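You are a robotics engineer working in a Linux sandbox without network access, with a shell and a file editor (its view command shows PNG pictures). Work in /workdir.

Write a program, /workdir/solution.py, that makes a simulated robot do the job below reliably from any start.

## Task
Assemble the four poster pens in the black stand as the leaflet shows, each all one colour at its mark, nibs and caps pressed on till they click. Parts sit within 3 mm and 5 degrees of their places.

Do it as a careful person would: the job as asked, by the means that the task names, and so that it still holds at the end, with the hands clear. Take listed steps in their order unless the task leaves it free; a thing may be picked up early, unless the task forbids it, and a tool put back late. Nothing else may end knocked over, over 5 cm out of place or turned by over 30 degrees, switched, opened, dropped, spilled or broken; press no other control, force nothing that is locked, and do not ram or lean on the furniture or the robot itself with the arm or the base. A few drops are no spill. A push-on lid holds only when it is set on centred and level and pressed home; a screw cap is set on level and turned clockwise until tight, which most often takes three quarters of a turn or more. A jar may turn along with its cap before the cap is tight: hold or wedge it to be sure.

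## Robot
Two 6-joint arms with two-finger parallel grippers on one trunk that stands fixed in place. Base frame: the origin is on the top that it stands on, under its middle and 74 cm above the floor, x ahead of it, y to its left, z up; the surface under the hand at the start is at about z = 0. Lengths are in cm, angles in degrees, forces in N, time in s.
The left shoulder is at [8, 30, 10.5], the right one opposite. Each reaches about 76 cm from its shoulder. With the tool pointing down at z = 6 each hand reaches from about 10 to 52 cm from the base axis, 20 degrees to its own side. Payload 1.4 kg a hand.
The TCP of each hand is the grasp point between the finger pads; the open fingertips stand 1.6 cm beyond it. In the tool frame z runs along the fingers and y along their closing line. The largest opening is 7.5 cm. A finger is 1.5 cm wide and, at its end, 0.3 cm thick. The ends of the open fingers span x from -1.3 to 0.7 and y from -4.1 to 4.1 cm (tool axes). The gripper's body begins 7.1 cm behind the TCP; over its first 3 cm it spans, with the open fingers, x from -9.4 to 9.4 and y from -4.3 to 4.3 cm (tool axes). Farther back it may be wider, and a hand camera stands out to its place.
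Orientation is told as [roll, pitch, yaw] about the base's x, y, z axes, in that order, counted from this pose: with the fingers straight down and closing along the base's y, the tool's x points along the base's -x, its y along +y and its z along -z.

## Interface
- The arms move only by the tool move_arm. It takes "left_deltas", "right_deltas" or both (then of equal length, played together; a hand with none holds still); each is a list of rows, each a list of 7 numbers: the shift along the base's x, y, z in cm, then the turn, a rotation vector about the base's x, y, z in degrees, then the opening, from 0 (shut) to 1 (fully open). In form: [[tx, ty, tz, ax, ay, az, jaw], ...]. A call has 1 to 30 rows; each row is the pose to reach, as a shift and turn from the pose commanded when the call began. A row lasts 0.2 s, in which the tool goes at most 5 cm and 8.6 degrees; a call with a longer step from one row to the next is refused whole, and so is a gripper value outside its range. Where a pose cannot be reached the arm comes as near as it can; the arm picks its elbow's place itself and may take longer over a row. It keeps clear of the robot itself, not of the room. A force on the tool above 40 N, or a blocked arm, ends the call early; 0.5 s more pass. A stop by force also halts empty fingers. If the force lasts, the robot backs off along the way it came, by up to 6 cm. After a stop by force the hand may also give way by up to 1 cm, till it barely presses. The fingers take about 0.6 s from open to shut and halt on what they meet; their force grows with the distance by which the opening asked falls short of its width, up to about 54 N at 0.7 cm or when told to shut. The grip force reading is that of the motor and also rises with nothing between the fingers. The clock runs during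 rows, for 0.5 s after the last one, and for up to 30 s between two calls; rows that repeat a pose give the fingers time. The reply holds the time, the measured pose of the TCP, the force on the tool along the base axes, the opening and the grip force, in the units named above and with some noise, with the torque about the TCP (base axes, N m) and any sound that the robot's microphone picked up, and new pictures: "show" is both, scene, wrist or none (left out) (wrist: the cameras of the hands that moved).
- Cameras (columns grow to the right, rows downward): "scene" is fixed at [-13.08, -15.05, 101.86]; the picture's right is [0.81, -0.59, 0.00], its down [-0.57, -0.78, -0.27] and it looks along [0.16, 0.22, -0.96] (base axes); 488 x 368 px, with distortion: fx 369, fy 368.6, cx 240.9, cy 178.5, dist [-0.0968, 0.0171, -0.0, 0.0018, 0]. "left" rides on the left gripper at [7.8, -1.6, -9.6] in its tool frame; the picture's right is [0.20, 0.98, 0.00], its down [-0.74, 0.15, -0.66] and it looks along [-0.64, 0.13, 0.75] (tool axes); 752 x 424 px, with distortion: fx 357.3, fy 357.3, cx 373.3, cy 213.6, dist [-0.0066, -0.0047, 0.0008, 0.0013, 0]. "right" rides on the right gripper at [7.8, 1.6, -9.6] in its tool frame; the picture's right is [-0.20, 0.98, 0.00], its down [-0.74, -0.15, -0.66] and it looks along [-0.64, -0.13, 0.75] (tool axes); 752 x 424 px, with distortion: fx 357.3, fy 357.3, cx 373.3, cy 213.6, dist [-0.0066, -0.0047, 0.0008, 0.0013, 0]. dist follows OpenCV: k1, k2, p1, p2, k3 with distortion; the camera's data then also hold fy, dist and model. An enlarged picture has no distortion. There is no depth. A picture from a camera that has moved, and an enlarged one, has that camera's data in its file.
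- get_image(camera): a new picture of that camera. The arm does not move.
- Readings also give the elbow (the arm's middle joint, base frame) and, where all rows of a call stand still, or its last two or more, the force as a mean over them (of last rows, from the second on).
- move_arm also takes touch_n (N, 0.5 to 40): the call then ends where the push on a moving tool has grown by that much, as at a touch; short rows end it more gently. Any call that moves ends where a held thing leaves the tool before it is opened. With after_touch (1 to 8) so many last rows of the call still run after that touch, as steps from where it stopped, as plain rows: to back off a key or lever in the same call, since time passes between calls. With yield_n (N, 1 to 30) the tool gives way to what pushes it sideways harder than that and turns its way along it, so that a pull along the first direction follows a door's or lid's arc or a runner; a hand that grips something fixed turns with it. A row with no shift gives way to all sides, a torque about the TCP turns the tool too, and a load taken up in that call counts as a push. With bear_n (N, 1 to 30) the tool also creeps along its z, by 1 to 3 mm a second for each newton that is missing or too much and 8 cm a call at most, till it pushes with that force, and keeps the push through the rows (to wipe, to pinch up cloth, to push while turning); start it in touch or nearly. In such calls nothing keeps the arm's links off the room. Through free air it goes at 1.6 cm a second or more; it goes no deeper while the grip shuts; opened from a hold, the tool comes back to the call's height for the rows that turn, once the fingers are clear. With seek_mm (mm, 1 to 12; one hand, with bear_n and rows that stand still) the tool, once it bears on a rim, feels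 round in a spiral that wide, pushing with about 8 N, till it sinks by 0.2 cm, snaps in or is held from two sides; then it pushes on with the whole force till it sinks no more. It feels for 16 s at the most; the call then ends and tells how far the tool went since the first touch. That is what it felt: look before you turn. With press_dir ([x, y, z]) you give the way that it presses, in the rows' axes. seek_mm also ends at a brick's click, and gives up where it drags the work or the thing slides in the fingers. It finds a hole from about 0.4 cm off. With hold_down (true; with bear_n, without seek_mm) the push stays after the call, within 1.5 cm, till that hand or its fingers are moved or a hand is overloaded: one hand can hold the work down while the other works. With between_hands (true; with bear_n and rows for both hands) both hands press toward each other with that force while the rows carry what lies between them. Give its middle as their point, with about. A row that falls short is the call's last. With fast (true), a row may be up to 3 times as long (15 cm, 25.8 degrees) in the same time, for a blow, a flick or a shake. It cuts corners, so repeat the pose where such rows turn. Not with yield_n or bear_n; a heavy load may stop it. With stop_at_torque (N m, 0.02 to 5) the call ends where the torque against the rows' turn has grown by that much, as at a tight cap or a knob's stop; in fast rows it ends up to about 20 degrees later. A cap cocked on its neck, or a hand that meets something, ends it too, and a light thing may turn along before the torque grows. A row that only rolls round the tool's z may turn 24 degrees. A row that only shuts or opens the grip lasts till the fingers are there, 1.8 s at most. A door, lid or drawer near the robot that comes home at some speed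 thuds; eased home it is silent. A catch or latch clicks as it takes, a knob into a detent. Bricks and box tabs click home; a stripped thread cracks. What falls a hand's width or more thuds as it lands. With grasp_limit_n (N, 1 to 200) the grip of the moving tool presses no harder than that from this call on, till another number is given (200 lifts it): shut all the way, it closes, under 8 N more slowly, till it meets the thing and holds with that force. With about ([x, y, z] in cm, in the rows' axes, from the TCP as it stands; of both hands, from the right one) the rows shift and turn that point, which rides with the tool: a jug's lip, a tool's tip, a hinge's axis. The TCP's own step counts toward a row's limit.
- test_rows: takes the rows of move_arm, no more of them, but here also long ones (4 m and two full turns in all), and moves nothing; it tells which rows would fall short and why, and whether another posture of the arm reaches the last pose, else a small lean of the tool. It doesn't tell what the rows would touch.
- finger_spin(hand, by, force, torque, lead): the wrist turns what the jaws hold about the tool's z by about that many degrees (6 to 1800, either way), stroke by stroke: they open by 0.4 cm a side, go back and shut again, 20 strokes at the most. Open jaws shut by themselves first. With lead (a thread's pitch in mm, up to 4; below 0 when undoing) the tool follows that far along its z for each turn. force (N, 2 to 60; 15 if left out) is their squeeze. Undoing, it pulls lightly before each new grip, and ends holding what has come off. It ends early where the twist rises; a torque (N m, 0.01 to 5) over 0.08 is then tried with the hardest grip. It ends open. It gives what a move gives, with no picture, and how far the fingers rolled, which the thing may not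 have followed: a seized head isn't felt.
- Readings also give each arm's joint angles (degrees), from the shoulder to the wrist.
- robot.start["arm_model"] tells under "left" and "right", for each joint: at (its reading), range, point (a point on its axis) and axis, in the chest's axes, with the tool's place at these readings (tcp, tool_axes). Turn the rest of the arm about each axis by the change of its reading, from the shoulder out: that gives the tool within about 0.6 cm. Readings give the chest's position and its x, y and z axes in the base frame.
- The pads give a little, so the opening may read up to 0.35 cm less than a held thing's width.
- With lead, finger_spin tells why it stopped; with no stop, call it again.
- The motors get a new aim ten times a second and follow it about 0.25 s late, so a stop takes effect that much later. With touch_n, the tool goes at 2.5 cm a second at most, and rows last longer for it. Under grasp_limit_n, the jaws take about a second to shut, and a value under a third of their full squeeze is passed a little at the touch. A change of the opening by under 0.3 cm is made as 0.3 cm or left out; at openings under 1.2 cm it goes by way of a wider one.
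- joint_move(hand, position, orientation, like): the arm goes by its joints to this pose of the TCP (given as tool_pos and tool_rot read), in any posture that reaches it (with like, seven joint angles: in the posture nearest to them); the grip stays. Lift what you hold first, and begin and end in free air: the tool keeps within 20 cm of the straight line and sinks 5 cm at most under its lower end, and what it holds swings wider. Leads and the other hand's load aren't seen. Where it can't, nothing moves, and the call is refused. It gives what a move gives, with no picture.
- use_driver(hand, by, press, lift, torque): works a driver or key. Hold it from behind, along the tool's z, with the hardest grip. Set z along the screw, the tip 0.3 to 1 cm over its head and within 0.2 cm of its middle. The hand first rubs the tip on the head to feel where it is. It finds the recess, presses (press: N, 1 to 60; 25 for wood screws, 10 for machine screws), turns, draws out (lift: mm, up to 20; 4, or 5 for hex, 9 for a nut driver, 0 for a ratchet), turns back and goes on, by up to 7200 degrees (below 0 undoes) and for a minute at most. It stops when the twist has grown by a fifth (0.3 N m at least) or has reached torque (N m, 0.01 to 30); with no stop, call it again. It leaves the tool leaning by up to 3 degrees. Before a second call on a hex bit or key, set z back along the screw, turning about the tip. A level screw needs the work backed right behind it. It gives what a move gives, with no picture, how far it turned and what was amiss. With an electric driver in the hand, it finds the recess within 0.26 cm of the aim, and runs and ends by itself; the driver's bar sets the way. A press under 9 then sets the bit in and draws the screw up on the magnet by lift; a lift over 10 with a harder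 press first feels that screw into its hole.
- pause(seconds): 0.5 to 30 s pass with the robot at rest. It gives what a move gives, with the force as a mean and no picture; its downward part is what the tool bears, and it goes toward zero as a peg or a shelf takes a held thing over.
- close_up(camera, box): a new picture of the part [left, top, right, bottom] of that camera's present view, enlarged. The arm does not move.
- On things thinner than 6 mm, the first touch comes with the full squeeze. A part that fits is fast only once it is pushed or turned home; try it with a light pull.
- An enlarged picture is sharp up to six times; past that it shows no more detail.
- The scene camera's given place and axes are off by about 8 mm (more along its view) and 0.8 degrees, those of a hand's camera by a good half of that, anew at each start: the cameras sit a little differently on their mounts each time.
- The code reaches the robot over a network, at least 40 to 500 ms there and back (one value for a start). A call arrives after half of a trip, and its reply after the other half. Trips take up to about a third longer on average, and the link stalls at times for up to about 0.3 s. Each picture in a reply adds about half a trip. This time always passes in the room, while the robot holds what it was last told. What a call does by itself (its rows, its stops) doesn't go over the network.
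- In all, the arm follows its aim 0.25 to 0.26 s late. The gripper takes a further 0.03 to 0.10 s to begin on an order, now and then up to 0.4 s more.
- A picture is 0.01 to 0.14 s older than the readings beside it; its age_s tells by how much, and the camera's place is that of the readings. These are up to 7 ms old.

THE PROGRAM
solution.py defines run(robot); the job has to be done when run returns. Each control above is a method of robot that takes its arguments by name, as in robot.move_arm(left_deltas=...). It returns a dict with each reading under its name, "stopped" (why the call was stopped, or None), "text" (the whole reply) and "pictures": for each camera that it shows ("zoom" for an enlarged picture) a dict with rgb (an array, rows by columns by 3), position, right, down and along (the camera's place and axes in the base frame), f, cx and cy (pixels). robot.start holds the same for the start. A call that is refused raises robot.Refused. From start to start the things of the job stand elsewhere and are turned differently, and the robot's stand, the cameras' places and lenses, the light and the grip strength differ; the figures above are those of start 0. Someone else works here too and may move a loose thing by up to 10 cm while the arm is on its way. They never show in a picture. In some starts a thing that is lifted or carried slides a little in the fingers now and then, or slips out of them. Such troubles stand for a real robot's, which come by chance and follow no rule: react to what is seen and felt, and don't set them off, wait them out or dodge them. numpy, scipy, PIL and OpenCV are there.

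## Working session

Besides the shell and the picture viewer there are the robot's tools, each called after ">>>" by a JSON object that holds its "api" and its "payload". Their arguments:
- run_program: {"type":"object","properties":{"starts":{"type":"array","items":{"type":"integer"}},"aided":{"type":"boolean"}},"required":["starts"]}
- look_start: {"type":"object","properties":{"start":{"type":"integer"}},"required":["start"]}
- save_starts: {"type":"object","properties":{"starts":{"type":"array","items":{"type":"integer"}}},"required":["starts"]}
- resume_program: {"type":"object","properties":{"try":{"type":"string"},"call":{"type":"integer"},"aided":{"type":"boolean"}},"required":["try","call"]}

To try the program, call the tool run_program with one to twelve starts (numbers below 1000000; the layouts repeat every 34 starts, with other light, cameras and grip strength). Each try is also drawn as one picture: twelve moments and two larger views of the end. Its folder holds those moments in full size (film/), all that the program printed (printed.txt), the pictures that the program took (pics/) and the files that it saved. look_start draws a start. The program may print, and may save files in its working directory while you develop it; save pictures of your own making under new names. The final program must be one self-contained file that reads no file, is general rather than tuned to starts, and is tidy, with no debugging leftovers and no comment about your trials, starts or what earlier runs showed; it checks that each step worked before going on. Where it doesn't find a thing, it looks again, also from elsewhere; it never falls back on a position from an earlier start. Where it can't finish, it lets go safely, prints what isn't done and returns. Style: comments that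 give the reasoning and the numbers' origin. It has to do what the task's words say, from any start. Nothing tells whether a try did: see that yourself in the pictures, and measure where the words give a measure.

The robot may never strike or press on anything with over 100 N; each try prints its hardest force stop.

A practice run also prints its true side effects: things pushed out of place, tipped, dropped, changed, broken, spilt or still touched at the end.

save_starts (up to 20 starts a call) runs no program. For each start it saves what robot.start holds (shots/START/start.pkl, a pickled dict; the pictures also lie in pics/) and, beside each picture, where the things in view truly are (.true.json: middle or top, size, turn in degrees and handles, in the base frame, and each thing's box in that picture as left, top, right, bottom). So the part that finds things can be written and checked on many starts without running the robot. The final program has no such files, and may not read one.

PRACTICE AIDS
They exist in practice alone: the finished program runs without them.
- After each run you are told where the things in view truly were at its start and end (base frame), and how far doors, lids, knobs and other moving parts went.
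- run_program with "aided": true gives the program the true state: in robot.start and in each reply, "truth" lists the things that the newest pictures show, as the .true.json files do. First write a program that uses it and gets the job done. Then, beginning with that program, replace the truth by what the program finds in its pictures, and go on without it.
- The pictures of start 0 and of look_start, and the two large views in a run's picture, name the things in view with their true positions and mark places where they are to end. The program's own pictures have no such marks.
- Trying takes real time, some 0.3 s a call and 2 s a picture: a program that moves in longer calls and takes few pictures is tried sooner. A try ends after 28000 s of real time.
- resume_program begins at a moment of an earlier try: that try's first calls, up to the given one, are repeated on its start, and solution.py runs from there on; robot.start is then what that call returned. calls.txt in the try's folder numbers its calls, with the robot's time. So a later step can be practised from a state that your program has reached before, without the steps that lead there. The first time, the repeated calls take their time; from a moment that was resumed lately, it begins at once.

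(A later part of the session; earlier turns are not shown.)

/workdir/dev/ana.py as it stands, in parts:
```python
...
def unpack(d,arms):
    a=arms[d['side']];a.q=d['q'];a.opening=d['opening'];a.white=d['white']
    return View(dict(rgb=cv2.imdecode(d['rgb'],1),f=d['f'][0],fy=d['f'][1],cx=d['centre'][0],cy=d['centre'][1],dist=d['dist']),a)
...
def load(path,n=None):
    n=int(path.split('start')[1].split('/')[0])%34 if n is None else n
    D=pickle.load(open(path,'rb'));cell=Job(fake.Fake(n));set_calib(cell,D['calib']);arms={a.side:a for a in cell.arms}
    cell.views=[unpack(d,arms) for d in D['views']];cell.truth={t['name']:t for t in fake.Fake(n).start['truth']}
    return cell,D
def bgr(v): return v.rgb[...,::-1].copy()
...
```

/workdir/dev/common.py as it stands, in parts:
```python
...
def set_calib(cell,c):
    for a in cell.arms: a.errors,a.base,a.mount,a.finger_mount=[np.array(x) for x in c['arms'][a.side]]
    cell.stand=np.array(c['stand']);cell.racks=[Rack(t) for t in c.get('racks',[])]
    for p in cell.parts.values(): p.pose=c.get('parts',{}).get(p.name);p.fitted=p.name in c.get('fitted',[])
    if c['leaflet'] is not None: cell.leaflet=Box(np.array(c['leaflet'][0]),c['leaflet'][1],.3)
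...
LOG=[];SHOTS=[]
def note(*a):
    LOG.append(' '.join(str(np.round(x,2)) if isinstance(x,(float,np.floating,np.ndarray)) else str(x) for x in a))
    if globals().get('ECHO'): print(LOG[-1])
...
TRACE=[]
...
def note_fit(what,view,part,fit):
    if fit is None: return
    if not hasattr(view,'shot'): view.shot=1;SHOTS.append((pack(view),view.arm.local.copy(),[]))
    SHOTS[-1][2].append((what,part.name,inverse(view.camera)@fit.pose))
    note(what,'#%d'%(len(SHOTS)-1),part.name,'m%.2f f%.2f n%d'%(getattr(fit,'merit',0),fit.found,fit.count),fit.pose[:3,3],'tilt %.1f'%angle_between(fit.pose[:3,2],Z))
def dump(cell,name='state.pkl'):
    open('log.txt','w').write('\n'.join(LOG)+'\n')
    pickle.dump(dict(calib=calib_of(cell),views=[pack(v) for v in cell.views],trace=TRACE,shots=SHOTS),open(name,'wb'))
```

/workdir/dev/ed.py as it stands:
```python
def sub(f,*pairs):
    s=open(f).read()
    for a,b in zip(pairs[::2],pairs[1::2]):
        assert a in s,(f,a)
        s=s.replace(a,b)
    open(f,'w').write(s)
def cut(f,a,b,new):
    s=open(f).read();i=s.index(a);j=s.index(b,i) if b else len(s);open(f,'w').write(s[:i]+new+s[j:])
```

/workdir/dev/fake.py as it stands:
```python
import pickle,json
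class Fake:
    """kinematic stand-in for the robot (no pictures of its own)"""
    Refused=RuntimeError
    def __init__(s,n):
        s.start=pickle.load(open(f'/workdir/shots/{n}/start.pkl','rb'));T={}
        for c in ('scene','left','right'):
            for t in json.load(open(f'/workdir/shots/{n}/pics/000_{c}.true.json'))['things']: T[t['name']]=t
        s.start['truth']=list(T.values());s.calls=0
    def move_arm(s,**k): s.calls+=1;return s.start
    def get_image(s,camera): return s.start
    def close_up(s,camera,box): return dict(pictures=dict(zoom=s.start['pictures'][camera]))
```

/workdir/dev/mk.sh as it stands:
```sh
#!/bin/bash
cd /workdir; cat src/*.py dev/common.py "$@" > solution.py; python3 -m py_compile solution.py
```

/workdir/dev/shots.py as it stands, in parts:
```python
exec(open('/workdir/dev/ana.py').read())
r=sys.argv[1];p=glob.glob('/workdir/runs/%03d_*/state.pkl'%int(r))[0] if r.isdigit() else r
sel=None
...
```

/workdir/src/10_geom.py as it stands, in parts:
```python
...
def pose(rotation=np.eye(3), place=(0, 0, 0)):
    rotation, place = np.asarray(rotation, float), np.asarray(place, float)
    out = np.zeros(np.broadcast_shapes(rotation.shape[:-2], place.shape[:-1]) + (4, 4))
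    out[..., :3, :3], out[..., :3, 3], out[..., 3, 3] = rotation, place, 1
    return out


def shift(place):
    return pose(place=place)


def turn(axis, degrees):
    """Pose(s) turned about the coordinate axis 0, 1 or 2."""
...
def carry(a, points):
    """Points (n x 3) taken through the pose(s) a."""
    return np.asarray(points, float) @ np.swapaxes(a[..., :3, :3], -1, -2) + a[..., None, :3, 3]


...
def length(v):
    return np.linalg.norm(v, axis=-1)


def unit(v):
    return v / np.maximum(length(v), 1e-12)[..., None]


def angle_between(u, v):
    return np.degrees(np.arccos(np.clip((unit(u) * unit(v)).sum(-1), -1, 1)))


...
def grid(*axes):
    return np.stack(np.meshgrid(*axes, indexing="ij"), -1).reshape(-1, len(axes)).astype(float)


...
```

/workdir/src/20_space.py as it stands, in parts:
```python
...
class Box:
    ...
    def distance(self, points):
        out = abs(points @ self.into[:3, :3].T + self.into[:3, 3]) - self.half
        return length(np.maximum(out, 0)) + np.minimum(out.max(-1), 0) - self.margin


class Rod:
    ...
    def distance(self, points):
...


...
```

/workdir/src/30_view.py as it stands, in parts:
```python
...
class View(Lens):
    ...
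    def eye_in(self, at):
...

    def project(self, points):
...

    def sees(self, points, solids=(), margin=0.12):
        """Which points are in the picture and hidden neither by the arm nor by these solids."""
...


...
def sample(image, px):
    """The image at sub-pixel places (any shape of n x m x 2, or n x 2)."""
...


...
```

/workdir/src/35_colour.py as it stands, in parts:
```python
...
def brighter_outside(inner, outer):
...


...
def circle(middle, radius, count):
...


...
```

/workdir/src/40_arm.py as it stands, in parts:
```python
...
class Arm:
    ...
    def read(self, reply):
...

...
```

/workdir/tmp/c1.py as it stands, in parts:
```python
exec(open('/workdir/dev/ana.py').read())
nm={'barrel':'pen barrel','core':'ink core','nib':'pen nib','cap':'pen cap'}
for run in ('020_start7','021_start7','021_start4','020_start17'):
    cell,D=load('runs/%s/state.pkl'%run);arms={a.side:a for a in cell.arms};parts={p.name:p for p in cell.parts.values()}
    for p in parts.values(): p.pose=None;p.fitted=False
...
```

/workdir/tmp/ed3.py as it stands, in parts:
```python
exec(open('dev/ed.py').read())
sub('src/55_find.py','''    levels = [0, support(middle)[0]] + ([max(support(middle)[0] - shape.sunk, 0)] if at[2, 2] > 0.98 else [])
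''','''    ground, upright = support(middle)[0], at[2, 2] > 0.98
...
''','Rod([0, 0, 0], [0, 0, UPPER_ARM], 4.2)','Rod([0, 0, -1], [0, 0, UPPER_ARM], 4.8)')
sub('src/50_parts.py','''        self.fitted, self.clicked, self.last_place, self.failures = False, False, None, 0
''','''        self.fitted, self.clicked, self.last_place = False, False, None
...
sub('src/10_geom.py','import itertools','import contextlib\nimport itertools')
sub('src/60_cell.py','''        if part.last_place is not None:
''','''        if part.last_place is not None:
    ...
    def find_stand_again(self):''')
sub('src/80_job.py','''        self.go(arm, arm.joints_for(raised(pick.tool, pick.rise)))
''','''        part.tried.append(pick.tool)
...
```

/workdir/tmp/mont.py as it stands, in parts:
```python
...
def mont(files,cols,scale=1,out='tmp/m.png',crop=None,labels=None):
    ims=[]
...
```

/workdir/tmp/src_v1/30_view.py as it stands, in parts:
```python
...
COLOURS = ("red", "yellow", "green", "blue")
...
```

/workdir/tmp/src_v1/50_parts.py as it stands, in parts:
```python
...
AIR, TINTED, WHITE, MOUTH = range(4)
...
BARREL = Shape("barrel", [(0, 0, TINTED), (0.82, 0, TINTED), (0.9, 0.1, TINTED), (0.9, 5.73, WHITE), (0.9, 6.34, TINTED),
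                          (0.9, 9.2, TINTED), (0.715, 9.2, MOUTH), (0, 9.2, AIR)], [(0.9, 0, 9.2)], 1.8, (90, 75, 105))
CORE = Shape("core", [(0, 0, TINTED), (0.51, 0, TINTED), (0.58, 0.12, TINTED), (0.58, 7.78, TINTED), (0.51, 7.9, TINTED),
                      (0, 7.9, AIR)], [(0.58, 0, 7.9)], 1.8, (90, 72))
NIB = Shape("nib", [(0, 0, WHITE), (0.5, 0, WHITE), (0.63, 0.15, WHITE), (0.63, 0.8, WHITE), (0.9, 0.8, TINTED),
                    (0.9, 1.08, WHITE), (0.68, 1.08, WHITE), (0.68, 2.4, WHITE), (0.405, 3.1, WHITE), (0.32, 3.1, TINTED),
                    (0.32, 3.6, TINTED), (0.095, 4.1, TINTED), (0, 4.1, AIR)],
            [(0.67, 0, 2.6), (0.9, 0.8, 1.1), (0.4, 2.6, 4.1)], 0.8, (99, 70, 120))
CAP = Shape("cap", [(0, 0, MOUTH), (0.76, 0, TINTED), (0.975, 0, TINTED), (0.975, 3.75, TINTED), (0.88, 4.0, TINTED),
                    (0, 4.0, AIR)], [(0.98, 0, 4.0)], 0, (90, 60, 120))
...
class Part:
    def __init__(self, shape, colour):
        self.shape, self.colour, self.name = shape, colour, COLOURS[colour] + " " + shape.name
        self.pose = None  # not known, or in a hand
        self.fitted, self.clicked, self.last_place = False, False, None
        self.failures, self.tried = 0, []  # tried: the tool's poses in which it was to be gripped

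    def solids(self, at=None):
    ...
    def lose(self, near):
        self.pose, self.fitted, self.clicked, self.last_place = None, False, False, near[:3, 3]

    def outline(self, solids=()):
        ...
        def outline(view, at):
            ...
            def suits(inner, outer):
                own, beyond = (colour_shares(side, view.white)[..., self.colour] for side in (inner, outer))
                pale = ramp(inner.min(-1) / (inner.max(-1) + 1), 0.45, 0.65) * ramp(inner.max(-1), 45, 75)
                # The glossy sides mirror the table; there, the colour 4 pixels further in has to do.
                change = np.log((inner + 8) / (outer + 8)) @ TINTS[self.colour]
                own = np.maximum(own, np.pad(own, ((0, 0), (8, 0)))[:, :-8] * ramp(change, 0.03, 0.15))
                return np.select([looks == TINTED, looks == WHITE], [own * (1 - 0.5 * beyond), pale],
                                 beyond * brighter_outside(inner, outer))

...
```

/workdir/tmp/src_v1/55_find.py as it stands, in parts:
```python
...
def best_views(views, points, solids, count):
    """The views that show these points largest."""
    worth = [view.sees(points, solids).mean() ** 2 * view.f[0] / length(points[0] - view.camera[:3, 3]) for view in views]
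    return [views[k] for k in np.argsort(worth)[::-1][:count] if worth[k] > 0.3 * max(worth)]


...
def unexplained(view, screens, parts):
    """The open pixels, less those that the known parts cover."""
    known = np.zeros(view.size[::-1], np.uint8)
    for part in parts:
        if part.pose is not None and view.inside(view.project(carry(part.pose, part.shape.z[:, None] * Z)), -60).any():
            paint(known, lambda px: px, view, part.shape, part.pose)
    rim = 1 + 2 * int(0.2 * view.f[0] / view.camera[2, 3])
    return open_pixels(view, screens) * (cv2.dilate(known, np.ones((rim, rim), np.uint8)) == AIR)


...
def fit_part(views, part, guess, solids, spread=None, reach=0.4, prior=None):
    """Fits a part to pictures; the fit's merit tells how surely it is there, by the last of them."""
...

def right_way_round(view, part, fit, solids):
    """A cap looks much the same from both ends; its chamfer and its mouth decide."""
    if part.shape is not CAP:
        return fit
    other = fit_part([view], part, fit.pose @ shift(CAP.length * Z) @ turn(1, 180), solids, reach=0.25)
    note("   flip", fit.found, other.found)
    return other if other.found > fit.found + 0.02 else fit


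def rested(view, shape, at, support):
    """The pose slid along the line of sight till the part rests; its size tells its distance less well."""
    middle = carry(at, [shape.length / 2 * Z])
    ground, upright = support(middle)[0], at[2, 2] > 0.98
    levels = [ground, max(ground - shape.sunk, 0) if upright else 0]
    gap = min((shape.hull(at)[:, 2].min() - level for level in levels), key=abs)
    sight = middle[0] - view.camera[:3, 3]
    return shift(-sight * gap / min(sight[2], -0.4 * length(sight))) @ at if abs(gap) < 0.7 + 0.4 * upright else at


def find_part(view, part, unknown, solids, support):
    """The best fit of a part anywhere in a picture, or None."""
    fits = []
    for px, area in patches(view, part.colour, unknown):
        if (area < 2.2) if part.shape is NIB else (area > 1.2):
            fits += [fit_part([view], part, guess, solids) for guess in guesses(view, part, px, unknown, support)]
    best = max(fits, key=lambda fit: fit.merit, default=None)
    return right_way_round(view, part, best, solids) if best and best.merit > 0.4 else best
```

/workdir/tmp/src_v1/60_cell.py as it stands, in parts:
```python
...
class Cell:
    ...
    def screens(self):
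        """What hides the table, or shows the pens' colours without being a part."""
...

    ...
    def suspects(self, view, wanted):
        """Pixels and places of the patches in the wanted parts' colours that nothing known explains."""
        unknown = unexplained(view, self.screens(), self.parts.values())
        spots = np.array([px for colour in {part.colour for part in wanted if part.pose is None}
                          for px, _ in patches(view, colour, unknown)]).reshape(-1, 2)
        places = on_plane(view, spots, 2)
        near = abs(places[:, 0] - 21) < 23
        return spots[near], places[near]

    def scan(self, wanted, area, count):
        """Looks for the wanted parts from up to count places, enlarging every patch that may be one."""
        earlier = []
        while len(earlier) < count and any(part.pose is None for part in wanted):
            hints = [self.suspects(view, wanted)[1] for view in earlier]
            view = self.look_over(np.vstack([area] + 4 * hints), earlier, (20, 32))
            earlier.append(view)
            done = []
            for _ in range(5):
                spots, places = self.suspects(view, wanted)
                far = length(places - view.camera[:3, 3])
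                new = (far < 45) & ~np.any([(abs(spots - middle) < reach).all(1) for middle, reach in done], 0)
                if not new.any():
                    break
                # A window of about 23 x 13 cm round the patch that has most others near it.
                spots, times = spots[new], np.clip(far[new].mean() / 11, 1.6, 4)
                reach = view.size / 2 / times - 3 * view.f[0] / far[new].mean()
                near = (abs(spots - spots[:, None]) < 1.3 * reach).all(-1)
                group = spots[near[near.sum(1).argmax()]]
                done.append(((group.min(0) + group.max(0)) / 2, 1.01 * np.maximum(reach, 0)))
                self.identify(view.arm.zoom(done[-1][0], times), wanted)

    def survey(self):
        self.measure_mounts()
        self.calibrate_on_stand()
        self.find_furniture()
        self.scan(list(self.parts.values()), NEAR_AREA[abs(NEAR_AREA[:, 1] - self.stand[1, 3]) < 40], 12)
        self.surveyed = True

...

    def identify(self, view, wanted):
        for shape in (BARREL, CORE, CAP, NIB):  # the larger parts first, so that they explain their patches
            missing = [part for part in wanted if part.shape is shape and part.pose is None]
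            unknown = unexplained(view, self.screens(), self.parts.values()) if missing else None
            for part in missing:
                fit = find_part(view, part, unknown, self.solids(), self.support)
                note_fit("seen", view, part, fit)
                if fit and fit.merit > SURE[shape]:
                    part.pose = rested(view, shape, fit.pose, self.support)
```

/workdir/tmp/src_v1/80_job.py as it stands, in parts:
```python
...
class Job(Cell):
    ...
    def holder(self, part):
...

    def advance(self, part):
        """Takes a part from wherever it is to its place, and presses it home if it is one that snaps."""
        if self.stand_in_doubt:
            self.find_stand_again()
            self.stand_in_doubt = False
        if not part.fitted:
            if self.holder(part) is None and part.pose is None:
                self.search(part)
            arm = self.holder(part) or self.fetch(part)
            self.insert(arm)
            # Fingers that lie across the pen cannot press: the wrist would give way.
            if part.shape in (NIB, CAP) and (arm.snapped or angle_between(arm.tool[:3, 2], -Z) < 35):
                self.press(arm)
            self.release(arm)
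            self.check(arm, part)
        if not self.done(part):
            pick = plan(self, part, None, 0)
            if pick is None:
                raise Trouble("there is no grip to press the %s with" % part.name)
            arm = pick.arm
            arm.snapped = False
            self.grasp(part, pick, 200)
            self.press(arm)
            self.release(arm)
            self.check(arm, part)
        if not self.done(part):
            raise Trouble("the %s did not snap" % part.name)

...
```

View /workdir/tmp/a.png

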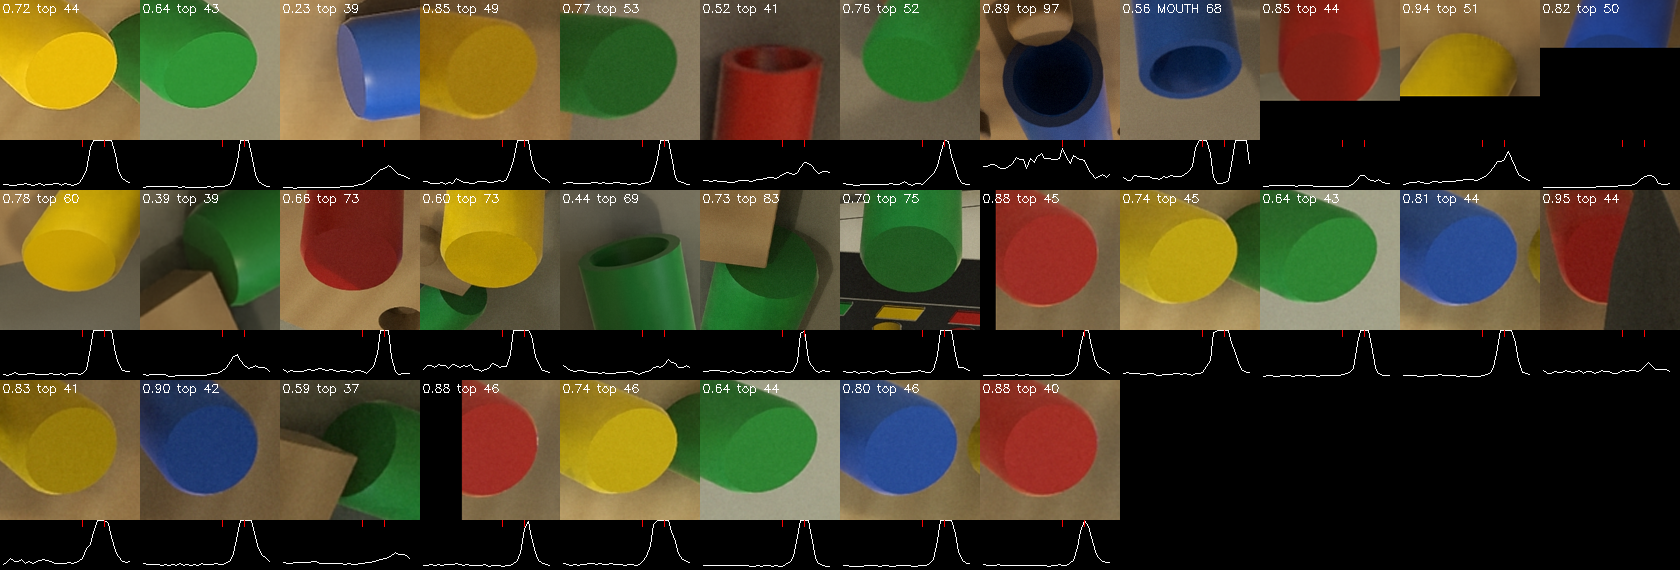

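```bash
cd /workdir && python3 - <<'E'
exec(open('dev/ed.py').read())
sub('src/50_parts.py','beyond * brighter_outside(inner, outer))','0.4 + 0.6 * beyond * brighter_outside(inner, outer))')
cut('src/55_find.py','def right_way_round','def rested','''def end_for_end(shape, at):
    return at @ shift(shape.length * Z) @ turn(1, 180)


def mouth_contrast(view, at, solids):
    """How much the rim at a cap's foot differs from what it encloses; None if too little of it shows."""
    rim, inside = (carry(at, circle(0 * Z, radius, 48)[0]) for radius in (0.84, 0.62))
    seen = view.sees(rim, solids, 0.1) & view.sees(inside, solids, 0.1)
    if seen.mean() < 0.45 or -unit(view.eye_in(at))[2] * view.f[0] / length(view.eye_in(at)) < 11:
        return None
    rim, inside = (np.log(sample(view.smooth, view.project(ring[seen])).max(-1) + 10) for ring in (rim, inside))
    return np.median(abs(rim - inside))


def right_way_round(view, part, fit, solids):
    """The fit, turned end for end if need be; fit.settled tells whether the picture could decide that.

    A cap's outline is much the same from both ends, but its closed end is all of one shade."""
    fit.settled = True
    if part.shape is CORE and fit.pose[2, 2] < 0:  # its ends are alike
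        fit.pose = end_for_end(CORE, fit.pose)
    if part.shape is CAP:
        other = fit_part([view], part, end_for_end(CAP, fit.pose), solids, reach=0.25)
        mouth_near, mouth_far = (fit, other) if view.eye_in(fit.pose)[2] < CAP.length / 2 else (other, fit)
        contrast = mouth_contrast(view, mouth_near.pose, solids)
        note("   flip", contrast, fit.found, other.found)
        fit = fit if contrast is None else mouth_near if contrast > 0.07 else mouth_far
        fit.settled = contrast is not None
    return fit


''')
E
cat > tmp/c2.py <<'E'
exec(open('/workdir/dev/ana.py').read())
out=[]
for run in sys.argv[1:]:
    cell,D=load('runs/%s/state.pkl'%run);arms={a.side:a for a in cell.arms};parts={p.name:p for p in cell.parts.values()}
    for k,(d,local,fits) in enumerate(D['shots']):
        fits=[f for f in fits if 'cap' in f[1] and f[0] in('seen','inspect','near')]
        if not fits: continue
        arms[d['side']].local=local;v=unpack(d,arms)
        for what,name,rel in fits:
            part=parts[name];S=[r.solid for r in cell.racks];f=fit_part([v],part,v.camera@rel,S,reach=.1)
            if f.merit<.55: continue
            if v.eye_in(f.pose)[2]>2: f=fit_part([v],part,end_for_end(CAP,f.pose),S,reach=.25)
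            c0=mouth_contrast(v,f.pose,S)
            if c0 is None: continue
            px=v.project(carry(f.pose,circle(0*Z,1.05,24)[0]));c=px.mean(0);s=55/ (np.ptp(px,axis=0).max()/2)
            im=cv2.warpAffine(bgr(v),np.c_[s*np.eye(2),70-s*c],(140,140),flags=cv2.INTER_CUBIC)
            for u in (v.project(carry(f.pose,circle(0*Z,.76,16)[0]))-c)*s+70: cv2.circle(im,tuple(u.astype(int)),1,(255,0,255))
            cv2.putText(im,'%.3f t%d'%(c0,angle_between(f.pose[:3,2],Z)),(2,14),0,.5,(255,255,255));out.append((c0,im))
out.sort(key=lambda o:-o[0]);print(len(out),np.round([o[0] for o in out],3).tolist());mont([o[1] for o in out[:60]],12,1,out='/workdir/tmp/a.png')
E
python3 tmp/c2.py 020_start7 021_start7 021_start4 020_start17 019_start4 019_start17
```

```text
29 [0.4880000054836273, 0.41999998688697815, 0.41499999165534973, 0.28299999237060547, 0.23199999332427979, 0.09300000220537186, 0.0729999989271164, 0.05999999865889549, 0.0430000014603138, 0.039000000804662704, 0.035999998450279236, 0.028999999165534973, 0.024000000208616257, 0.023000000044703484, 0.019999999552965164, 0.01899999938905239, 0.01899999938905239, 0.017999999225139618, 0.017000000923871994, 0.017000000923871994, 0.01600000075995922, 0.014999999664723873, 0.014999999664723873, 0.013000000268220901, 0.012000000104308128, 0.012000000104308128, 0.012000000104308128, 0.006000000052154064, 0.006000000052154064]
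```

View /workdir/tmp/a.png

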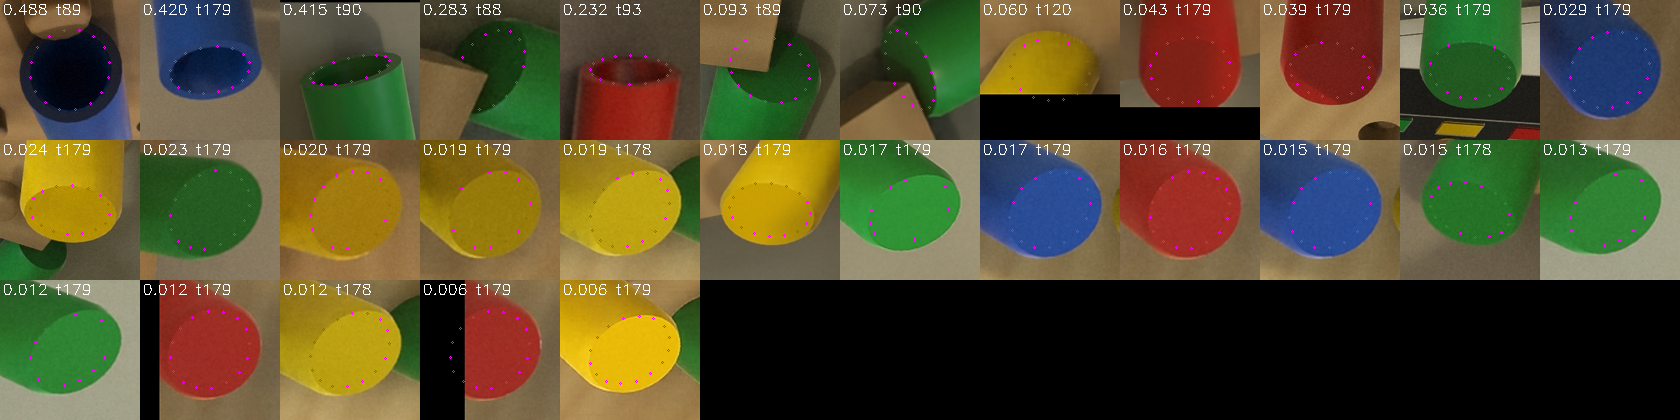

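```bash
cd /workdir && python3 - <<'E'
exec(open('dev/ed.py').read())
sub('src/55_find.py','if seen.mean() < 0.45 or','if seen.mean() < 0.55 or','return np.median(abs(rim - inside))','return np.percentile(abs(rim - inside), 30)','contrast > 0.07','contrast > 0.06',
'return right_way_round(view, part, best, solids) if best and best.merit > 0.4 else best','return right_way_round(view, part, best, solids) if best and best.merit > 0.3 else None')
open('src/55_find.py','a').write('''

def borne_out(views, view, part, at, solids):
    """The best merit of a find in pictures from other sides; a middling one if there are none.

    One picture alone may pass a barrel off as a core, or put a part at the wrong distance."""
    hull = part.shape.hull(at)[::8]
    views = [other for other in views if angle_between(other.camera[:3, 3] - hull[0], view.camera[:3, 3] - hull[0]) > 25
             and length(other.camera[:3, 3] - hull[0]) < 55 and other.sees(hull, solids).mean() > 0.6]
    merits = [fit_part([other], part, at, solids, [0.25] * 3 + [3] * 2, 0.5).merit for other in best_views(views, hull, solids, 3)]
    return max(merits + [0.35 - 0.15 * len(merits)])
''')
sub('src/55_find.py','if worth[k] > 0.3 * max(worth)]','if worth[k] > 0.3 * max(worth, default=0)]')
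sub('src/50_parts.py','''        self.fitted, self.clicked, self.last_place = False, False, None
''','''        self.fitted, self.clicked, self.last_place = False, False, None
        self.sought = True  # till it is known where it is, and which way round
''','''self.pose, self.fitted, self.clicked, self.last_place = None, False, False, near[:3, 3]''','''self.pose, self.last_place = None, near[:3, 3]
        self.sought, self.fitted, self.clicked = True, False, False''')
sub('src/55_find.py','if part.pose is not None and view.inside','if part.pose is not None and not part.sought and view.inside')
sub('src/60_cell.py','{part.colour for part in wanted if part.pose is None}','{part.colour for part in wanted if part.sought}',
'''def scan(self, wanted, area, count):
        """Looks for the wanted parts from up to count places, enlarging every patch that may be one."""''','''def scan(self, wanted, area, count, witnesses=()):
        """Looks for the wanted parts from up to count places, enlarging every patch that may be one.

        witnesses are earlier pictures that still hold."""''',
'any(part.pose is None for part in wanted)','any(part.sought for part in wanted)',
'times), wanted)','times), wanted, [*witnesses, *earlier])',
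'< 40], 12)\n        self.surveyed','< 40], 12, self.views[:])\n        self.surveyed')
cut('src/60_cell.py','    def identify(',None,'''    def identify(self, view, wanted, witnesses):
        for shape in (BARREL, CORE, CAP, NIB):  # the larger parts first, so that they explain their patches
            missing = [part for part in wanted if part.shape is shape and part.sought]
            unknown = unexplained(view, self.screens(), self.parts.values()) if missing else None
            for part in missing:
                solids = self.solids([part])
                fit = find_part(view, part, unknown, solids, self.support)
                note_fit("seen", view, part, fit)
                if fit:
                    at = rested(view, shape, fit.pose, self.support)
                    second = borne_out(witnesses, view, part, at, solids)
                    note("   second", second, fit.settled)
                    # For false finds the two merits add up to less than 0.9, for true ones mostly to over 1.3.
                    if fit.merit + second > 1.05:
                        part.pose, part.sought = at, not fit.settled
''')
sub('src/80_job.py','if self.holder(part) is None and part.pose is None:','if part.sought:')
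sub('dev/common.py',"p.pose=c.get('parts',{}).get(p.name);","p.pose=c.get('parts',{}).get(p.name);p.sought=p.pose is None;")
E
cat > dev/sv.py <<'E'
def run(robot):
    import traceback,time
    job=Job(robot)
    try:
        job.survey();note('SURVEYED',len(TRACE),[p.name for p in job.parts.values() if p.sought])
    except Exception: note(traceback.format_exc());print(LOG[-1][-300:])
    print(LOG[-1][-200:],len(job.views),'views; racks',len(job.racks),'leaflet',job.leaflet is not None,'cpu %d'%time.process_time())
    dump(job)
E
dev/mk.sh dev/sv.py
```

```text
(no output)
```

>>> {"api": "run_program", "payload": {"starts": [0,1,2,3]}}

```text
start 0: the program ran to its end; ended at 299 s after 112 calls; force stops 0; side effects: none; picture: runs/025_start0/film.png
truly, at the start (base frame, cm): iron pen stand middle [18.3, 9.3, 1.9], turned 6.0 degrees; red pen barrel middle [22.2, 33.9, 5.2], turned -84.0 degrees; yellow pen barrel middle [21.1, 43.8, 5.2], turned -84.0 degrees; yellow ink core middle [17.6, 28.3, 4.6], turned -84.0 degrees; green pen barrel middle [22.8, 28.9, 5.2], turned -84.0 degrees; blue pen barrel middle [21.6, 38.8, 5.2], turned -84.0 degrees; blue ink core middle [17.0, 33.3, 4.6], turned -84.0 degrees; red pen nib middle [13.6, -22.1, 0.7], turned -17.0 degrees; red pen cap middle [29.2, 3.5, 1.0], turned 41.0 degrees; yellow pen nib middle [16.4, -9.0, 2.7], turned -90.0 degrees; yellow pen cap middle [21.6, -14.0, 3.4], turned -90.0 degrees; green pen nib middle [12.6, -3.4, 0.7], turned 5.0 degrees; green pen cap middle [21.6, -19.0, 3.4], turned -90.0 degrees; blue pen nib middle [16.4, -14.0, 2.7], turned -90.0 degrees; blue pen cap middle [21.6, -9.0, 3.4], turned -90.0 degrees; pen set leaflet middle [42.5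, 17.4, 13.3], turned -85.0 degrees
truly, at the end (base frame, cm): iron pen stand middle [18.3, 9.3, 1.9], turned 6.0 degrees; red pen barrel middle [22.2, 33.9, 5.2], turned -84.0 degrees; red ink core middle [16.5, 38.3, 4.6], turned -84.0 degrees; yellow pen barrel middle [21.1, 43.8, 5.2], turned -84.0 degrees; yellow ink core middle [17.6, 28.3, 4.6], turned -84.0 degrees; green pen barrel middle [22.8, 28.9, 5.2], turned -84.0 degrees; green ink core middle [15.9, 43.2, 4.6], turned -84.0 degrees; blue pen barrel middle [21.6, 38.8, 5.2], turned -84.0 degrees; blue ink core middle [17.0, 33.3, 4.6], turned -84.0 degrees; red pen cap middle [29.2, 3.5, 1.0], turned 41.0 degrees; yellow pen nib middle [16.4, -9.0, 2.7], turned -90.0 degrees; yellow pen cap middle [21.6, -14.0, 3.4], turned -90.0 degrees; green pen nib middle [12.6, -3.4, 0.7], turned 5.0 degrees; green pen cap middle [21.6, -19.0, 3.4], turned -90.0 degrees; blue pen nib middle [16.4, -14.0, 2.7], turned -90.0 degrees; blue pen cap middle [21.6, -9.0, 3.4], turned -90.0 degrees
SURVEYED 47 [] 26 views; racks 2 leaflet True cpu 87

start 1: the program ran to its end; ended at 256 s after 93 calls; force stops 0; side effects: none; picture: runs/025_start1/film.png
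truly, at the start (base frame, cm): iron pen stand middle [21.7, 10.8, 1.9], turned -40.0 degrees; red pen barrel middle [21.6, 33.0, 5.2], turned -90.0 degrees; yellow pen barrel middle [21.6, 43.0, 5.2], turned -90.0 degrees; yellow ink core middle [16.4, 28.0, 4.6], turned -90.0 degrees; green pen barrel middle [21.6, 28.0, 5.2], turned -90.0 degrees; blue pen barrel middle [21.6, 38.0, 5.2], turned -90.0 degrees; blue ink core middle [16.4, 33.0, 4.6], turned -90.0 degrees; red pen nib middle [19.1, -24.0, 0.7], turned -43.0 degrees; red pen cap middle [22.8, -3.8, 3.4], turned -91.0 degrees; yellow pen nib middle [17.4, -8.7, 2.7], turned -91.0 degrees; yellow pen cap middle [22.5, -13.8, 3.4], turned -91.0 degrees; green pen nib middle [13.5, -2.9, 0.7], turned 67.0 degrees; green pen cap middle [31.8, -20.4, 1.0], turned 1.0 degrees; blue pen nib middle [12.0, -14.9, 0.7], turned -140.0 degrees; blue pen cap middle [24.0, -9.6, 2.4], turned 122.0 degrees; barrel rack middle [19.0, 35.5, 1.2], turned -90.0 degrees
truly, at the end (base frame, cm): iron pen stand middle [21.7, 10.8, 1.9], turned -40.0 degrees; red pen barrel middle [21.6, 33.0, 5.2], turned -90.0 degrees; red ink core middle [16.4, 38.0, 4.6], turned -90.0 degrees; yellow pen barrel middle [21.6, 43.0, 5.2], turned -90.0 degrees; yellow ink core middle [16.4, 28.0, 4.6], turned -90.0 degrees; green pen barrel middle [21.6, 28.0, 5.2], turned -90.0 degrees; green ink core middle [16.4, 43.0, 4.6], turned -90.0 degrees; blue pen barrel middle [21.6, 38.0, 5.2], turned -90.0 degrees; blue ink core middle [16.4, 33.0, 4.6], turned -90.0 degrees; red pen cap middle [22.8, -3.8, 3.4], turned -91.0 degrees; yellow pen nib middle [17.4, -8.7, 2.7], turned -91.0 degrees; green pen nib middle [13.5, -2.9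, 0.7], turned 67.0 degrees; blue pen nib middle [12.0, -14.9, 0.7], turned -140.0 degrees; blue pen cap middle [24.0, -9.6, 2.4], turned 122.0 degrees; barrel rack middle [19.0, 35.5, 1.2], turned -90.0 degrees; pen set leaflet middle [43.7, 11.0, 13.3], turned -90.0 degrees
SURVEYED 37 [] 21 views; racks 2 leaflet True cpu 80

start 2: the program ran to its end; ended at 353 s after 120 calls; force stops 0; side effects: none; picture: runs/025_start2/film.png
truly, at the start (base frame, cm): iron pen stand middle [14.3, 14.6, 1.9], turned -174.0 degrees; red pen barrel middle [21.6, 43.0, 5.2], turned -90.0 degrees; red ink core middle [16.4, 48.0, 4.6], turned -90.0 degrees; yellow pen barrel middle [21.6, 53.0, 5.2], turned -90.0 degrees; yellow ink core middle [16.4, 38.0, 4.6], turned -90.0 degrees; green pen barrel middle [21.6, 38.0, 5.2], turned -90.0 degrees; green ink core middle [16.4, 53.0, 4.6], turned -90.0 degrees; blue pen barrel middle [21.6, 48.0, 5.2], turned -90.0 degrees; blue ink core middle [16.4, 43.0, 4.6], turned -90.0 degrees; red pen nib middle [16.7, -9.1, 2.7], turned -90.0 degrees; yellow pen nib middle [16.7, 0.9, 2.7], turned -90.0 degrees; yellow pen cap middle [21.9, -4.2, 3.4], turned -90.0 degrees; green pen nib middle [11.8, 4.4, 0.7], turned 165.0 degrees; green pen cap middle [24.1, -14.1, 1.0], turned -107.0 degrees; blue pen nib middle [16.7, -4.1, 2.7], turned -90.0 degrees; blue pen cap middle [27.1, -0.7, 1.0], turned 3.0 degrees
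truly, at the end (base frame, cm): iron pen stand middle [14.3, 14.6, 1.9], turned -174.0 degrees; red pen barrel middle [21.6, 43.0, 5.2], turned -90.0 degrees; red ink core middle [16.4, 48.0, 4.6], turned -90.0 degrees; yellow pen barrel middle [21.6, 53.0, 5.2], turned -90.0 degrees; yellow ink core middle [16.4, 38.0, 4.6], turned -90.0 degrees; green pen barrel middle [21.6, 38.0, 5.2], turned -90.0 degrees; green ink core middle [16.4, 53.0, 4.6], turned -90.0 degrees; blue pen barrel middle [21.6, 48.0, 5.2], turned -90.0 degrees; blue ink core middle [16.4, 43.0, 4.6], turned -90.0 degrees; red pen nib middle [16.7, -9.1, 2.7], turned -90.0 degrees; yellow pen nib middle [16.7, 0.9, 2.7], turned -90.0 degrees; yellow pen cap middle [21.9, -4.2, 3.4], turned -90.0 degrees; green pen nib middle [11.8, 4.4, 0.7], turned 165.0 degrees; green pen cap middle [24.1, -14.1, 1.0], turned -107.0 degrees; blue pen nib middle [16.7, -4.1, 2.7], turned -90.0 degrees; blue pen cap middle [27.1, -0.7, 1.0], turned 3.0 degrees
SURVEYED 48 [] 26 views; racks 2 leaflet True cpu 105

start 3: the program ran to its end; ended at 264 s after 98 calls; force stops 0; side effects: none; picture: runs/025_start3/film.png
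truly, at the start (base frame, cm): iron pen stand middle [19.9, 14.6, 1.9], turned -177.0 degrees; red pen barrel middle [21.6, 43.0, 5.2], turned -90.0 degrees; red ink core middle [16.4, 48.0, 4.6], turned -90.0 degrees; yellow pen barrel middle [21.6, 53.0, 5.2], turned -90.0 degrees; yellow ink core middle [16.4, 38.0, 4.6], turned -90.0 degrees; green pen barrel middle [21.6, 38.0, 5.2], turned -90.0 degrees; green ink core middle [16.4, 53.0, 4.6], turned -90.0 degrees; blue pen barrel middle [21.6, 48.0, 5.2], turned -90.0 degrees; blue ink core middle [16.4, 43.0, 4.6], turned -90.0 degrees; red pen nib middle [15.3, -12.2, 0.7], turned -121.0 degrees; yellow pen nib middle [16.4, 1.0, 2.7], turned -90.0 degrees; yellow pen cap middle [21.6, -4.0, 3.4], turned -90.0 degrees; green pen nib middle [11.9, 7.3, 0.7], turned -45.0 degrees; green pen cap middle [26.4, -10.4, 1.0], turned -29.0 degrees; blue pen nib middle [12.7, -5.2, 0.7], turned -137.0 degrees; blue pen cap middle [21.6, 1.0, 3.4], turned -90.0 degrees
truly, at the end (base frame, cm): iron pen stand middle [19.9, 14.6, 1.9], turned -177.0 degrees; red pen barrel middle [21.6, 43.0, 5.2], turned -90.0 degrees; red ink core middle [16.4, 48.0, 4.6], turned -90.0 degrees; yellow pen barrel middle [21.6, 53.0, 5.2], turned -90.0 degrees; yellow ink core middle [16.4, 38.0, 4.6], turned -90.0 degrees; green pen barrel middle [21.6, 38.0, 5.2], turned -90.0 degrees; green ink core middle [16.4, 53.0, 4.6], turned -90.0 degrees; blue pen barrel middle [21.6, 48.0, 5.2], turned -90.0 degrees; blue ink core middle [16.4, 43.0, 4.6], turned -90.0 degrees; red pen nib middle [15.3, -12.2, 0.7], turned -121.0 degrees; yellow pen nib middle [16.4, 1.0, 2.7], turned -90.0 degrees; yellow pen cap middle [21.6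, -4.0, 3.4], turned -90.0 degrees; green pen nib middle [11.9, 7.3, 0.7], turned -45.0 degrees; green pen cap middle [26.4, -10.4, 1.0], turned -29.0 degrees; blue pen nib middle [12.7, -5.2, 0.7], turned -137.0 degrees; blue pen cap middle [21.6, 1.0, 3.4], turned -90.0 degrees
SURVEYED 40 [] 22 views; racks 2 leaflet True cpu 76
```

```bash
cd /workdir && cat > dev/chk.py <<'E'
exec(open('/workdir/dev/ana.py').read())
nm={'barrel':'pen barrel','core':'ink core','nib':'pen nib','cap':'pen cap'}
def topmap(cell,y0,s=9,label=''):
    im=np.full((int(38*s),int(52*s),3),200,np.uint8)
    px=lambda P:np.int32(np.c_[(y0+52-np.asarray(P)[:,1])*s,(38-np.asarray(P)[:,0])*s]*8)
    def poly(P,c): cv2.fillConvexPoly(im,cv2.convexHull(px(P)),c,cv2.LINE_AA,3)
    for b in cell.solids(cell.parts.values()):
        if isinstance(b,Box):
            C=carry(b.pose,grid(*[[-1,1]]*3)*b.half)
            poly(C if b is not cell.leaflet else C[np.argsort(C[:,2])[:4]],(255,255,255) if b is cell.leaflet else (110,160,200) if any(b is r.solid for r in cell.racks) else (70,70,70))
        elif b.half<20: poly(circle(b.middle,b.radius,20)[0],(70,100,130) if b.radius<1 else (40,40,40))
    for p in cell.parts.values():
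        if p.pose is None: continue
        col=[(0,0,220),(0,210,230),(0,150,0),(220,80,0)][p.colour]
        for k in range(len(p.shape.z)-1): poly(carry(p.pose,p.shape.rings[k:k+2].reshape(-1,3)),(245,245,245) if p.shape.looks[k]==WHITE else col)
        if p.shape is CAP and p.pose[2,2]<.9: poly(carry(p.pose,p.shape.rings[2]*[.8,.8,1]+np.array([[0,0,.25*(k%2)] for k in range(16)])),(0,0,0))
    cv2.putText(im,label,(4,18),0,.6,(0,0,0),2);return im
if __name__=='__main__' and sys.argv[0].endswith('chk.py'):
  out=[]
  for f in sum([sorted(glob.glob('/workdir/runs/%03d_*/state.pkl'%int(r)),key=lambda f:int(f.split('start')[1].split('/')[0])) for r in sys.argv[1:]],[]):
    cell,D=load(f);E=[];n=f.split('start')[1].split('/')[0];msg=[]
    for p in cell.parts.values():
        t=cell.truth.get(COLOURS[p.colour]+' '+nm[p.shape.name])
        if p.pose is None: msg.append('MISSING '+p.name)
        elif t: E.append((p.name,carry(p.pose,[p.shape.length/2*Z])[0]-t['centre'],angle_between(p.pose[:3,2],Z)-t['tilt']))
    m=np.median([e[1] for e in E],0)
    print(n,m.round(1),msg,[(e[0],(e[1]-m).round(1).tolist(),round(e[2])) for e in E if (length(e[1]-m)>.6 and not('nib' in e[0] and length(e[1]-m)<.9)) or abs(e[2])>7])
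    low=min(r.top[1,3] for r in cell.racks);out.append(topmap(cell,low-19,label=n))
  mont(out,4,1,out='/workdir/tmp/a.png')
E
python3 dev/chk.py 25; grep -h -B0 "flip" runs/025*/log.txt | awk '{print $2}' | sort -n | tr '\n' ' '
```

```text
0 [0.3 0.1 0. ] [] [('yellow barrel', [0.4, -0.1, -0.6], 1), ('green barrel', [0.5, 0.3, 0.0], 1), ('blue barrel', [0.3, -0.7, 0.1], 8), ('blue core', [0.4, 0.0, 1.8], 1)]
1 [-1.1  0.1  0. ] [] []
2 [-0.2  0.3 -0. ] [] []
3 [ 0.  -0.2  0. ] [] [('green core', [-0.0, -0.0, 1.8], 1)]
                                     0.0 0.0 None None None None None None None None None None None None None None None None None None None None None 0.01 0.01 0.01 0.01 0.01 0.01 0.03 0.03 0.03 0.03 0.03 0.05 0.07 0.07 0.21 
```

View /workdir/tmp/a.png

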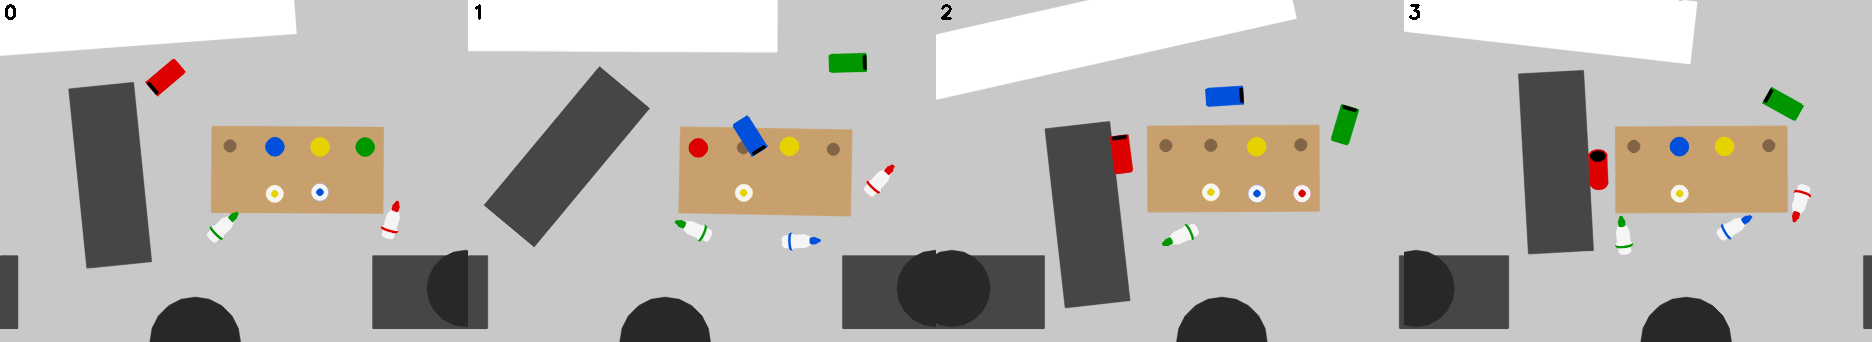

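```bash
cd /workdir && sed -i "s/print(len(out),np.round(\[o\[0\] for o in out\],3).tolist())/print(len(out))/; s/S=\[r.solid for r in cell.racks\]/S=cell.solids([part])/" tmp/c2.py && python3 tmp/c2.py 025_start0 025_start1 025_start2 025_start3; grep -h -A2 "flip" runs/025_start[23]/log.txt | grep -v "^--" | paste - - - | cut -c1-170
```

```text
16
   flip 0.01 0.86 0.58	seen #0 yellow cap m0.84 f0.86 n76 [21.67 -3.98  1.18] tilt 0.6	   second 0.95 True
   flip None 0.6 0.66	seen #0 green cap m0.50 f0.60 n80 [ 23.73 -11.21   2.52] tilt 125.9	   second 0.27 False
   flip None 0.94 0.89	seen #1 red cap m0.90 f0.94 n143 [22.67 11.2   1.25] tilt 91.4	   second 0.94 False
   flip None 0.96 0.92	seen #2 green cap m0.94 f0.96 n119 [ 26.01 -14.12   1.1 ] tilt 90.5	   second 0.97 False
   flip None 0.97 0.97	seen #2 blue cap m0.43 f0.97 n39 [27.05 -2.27  0.92] tilt 83.9	   second 0.95 False
   flip None 0.91 0.91	seen #3 green cap m0.90 f0.91 n81 [ 22.18 -13.     1.04] tilt 89.7	   second 0.95 False
   flip None 1.0 0.7	seen #3 blue cap m0.97 f1.00 n118 [27.07 -2.24  1.  ] tilt 86.3	   second 0.95 False
   flip 0.03 0.93 0.7	seen #5 green cap m0.91 f0.93 n118 [ 26.1  -14.24   1.  ] tilt 90.8	   second 0.95 True
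   flip None 0.97 0.94	seen #6 blue cap m0.93 f0.97 n117 [27.19 -2.3   0.95] tilt 90.6	   second 0.95 False
   flip None 0.99 0.85	seen #7 blue cap m0.97 f0.99 n88 [27.4  -2.19  1.11] tilt 90.3	   second 0.92 False
   flip None 0.86 0.73	seen #8 red cap m0.83 f0.86 n71 [22.85 11.35  1.16] tilt 90.6	   second 0.88 False
   flip 0.03 0.98 0.72	seen #10 blue cap m0.96 f0.98 n118 [27.38 -2.2   1.16] tilt 90.1	   second 0.92 True
   flip None 0.91 0.87	seen #11 red cap m0.85 f0.91 n106 [18.47 11.35  0.15] tilt 79.8	   second 0.91 False
   flip None 1.0 0.73	seen #12 red cap m0.87 f1.00 n117 [22.83 11.16  1.13] tilt 89.7	   second 0.94 False
   flip None 0.94 0.98	seen #13 red cap m0.90 f0.94 n93 [18.77 11.93  0.11] tilt 78.7	   second 0.86 False
   flip 0.03 0.98 0.7	seen #18 red cap m0.89 f0.98 n118 [22.68 11.26  1.27] tilt 88.3	   second 0.91 True
   flip 0.01 0.99 0.71	seen #0 yellow cap m0.97 f0.99 n119 [21.61 -4.11  1.76] tilt 0.3	   second 0.95 True
   flip None 0.95 0.89	seen #0 green cap m0.92 f0.95 n141 [27.33 -8.74  1.26] tilt 91.1	   second 0.75 False
   flip 0.01 1.0 0.72	seen #0 blue cap m0.98 f1.00 n119 [21.69  0.78  1.51] tilt 0.5	   second 0.96 True
   flip 0.03 0.84 0.5	seen #1 red cap m0.80 f0.84 n62 [20.64  9.81  1.22] tilt 54.4	   second 0.26 True
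   flip 0.05 0.42 0.4	seen #2 green cap m0.37 f0.42 n77 [22.94 40.8   3.02] tilt 92.0	   second 0.1 True
   flip None 0.52 0.49	seen #3 green cap m0.40 f0.52 n69 [16.47 53.24  2.47] tilt 0.2	   second 0.52 False
   flip 0.07 0.86 0.79	seen #6 green cap m0.77 f0.79 n146 [27.44 -9.06  0.93] tilt 89.5	   second 0.96 True
```

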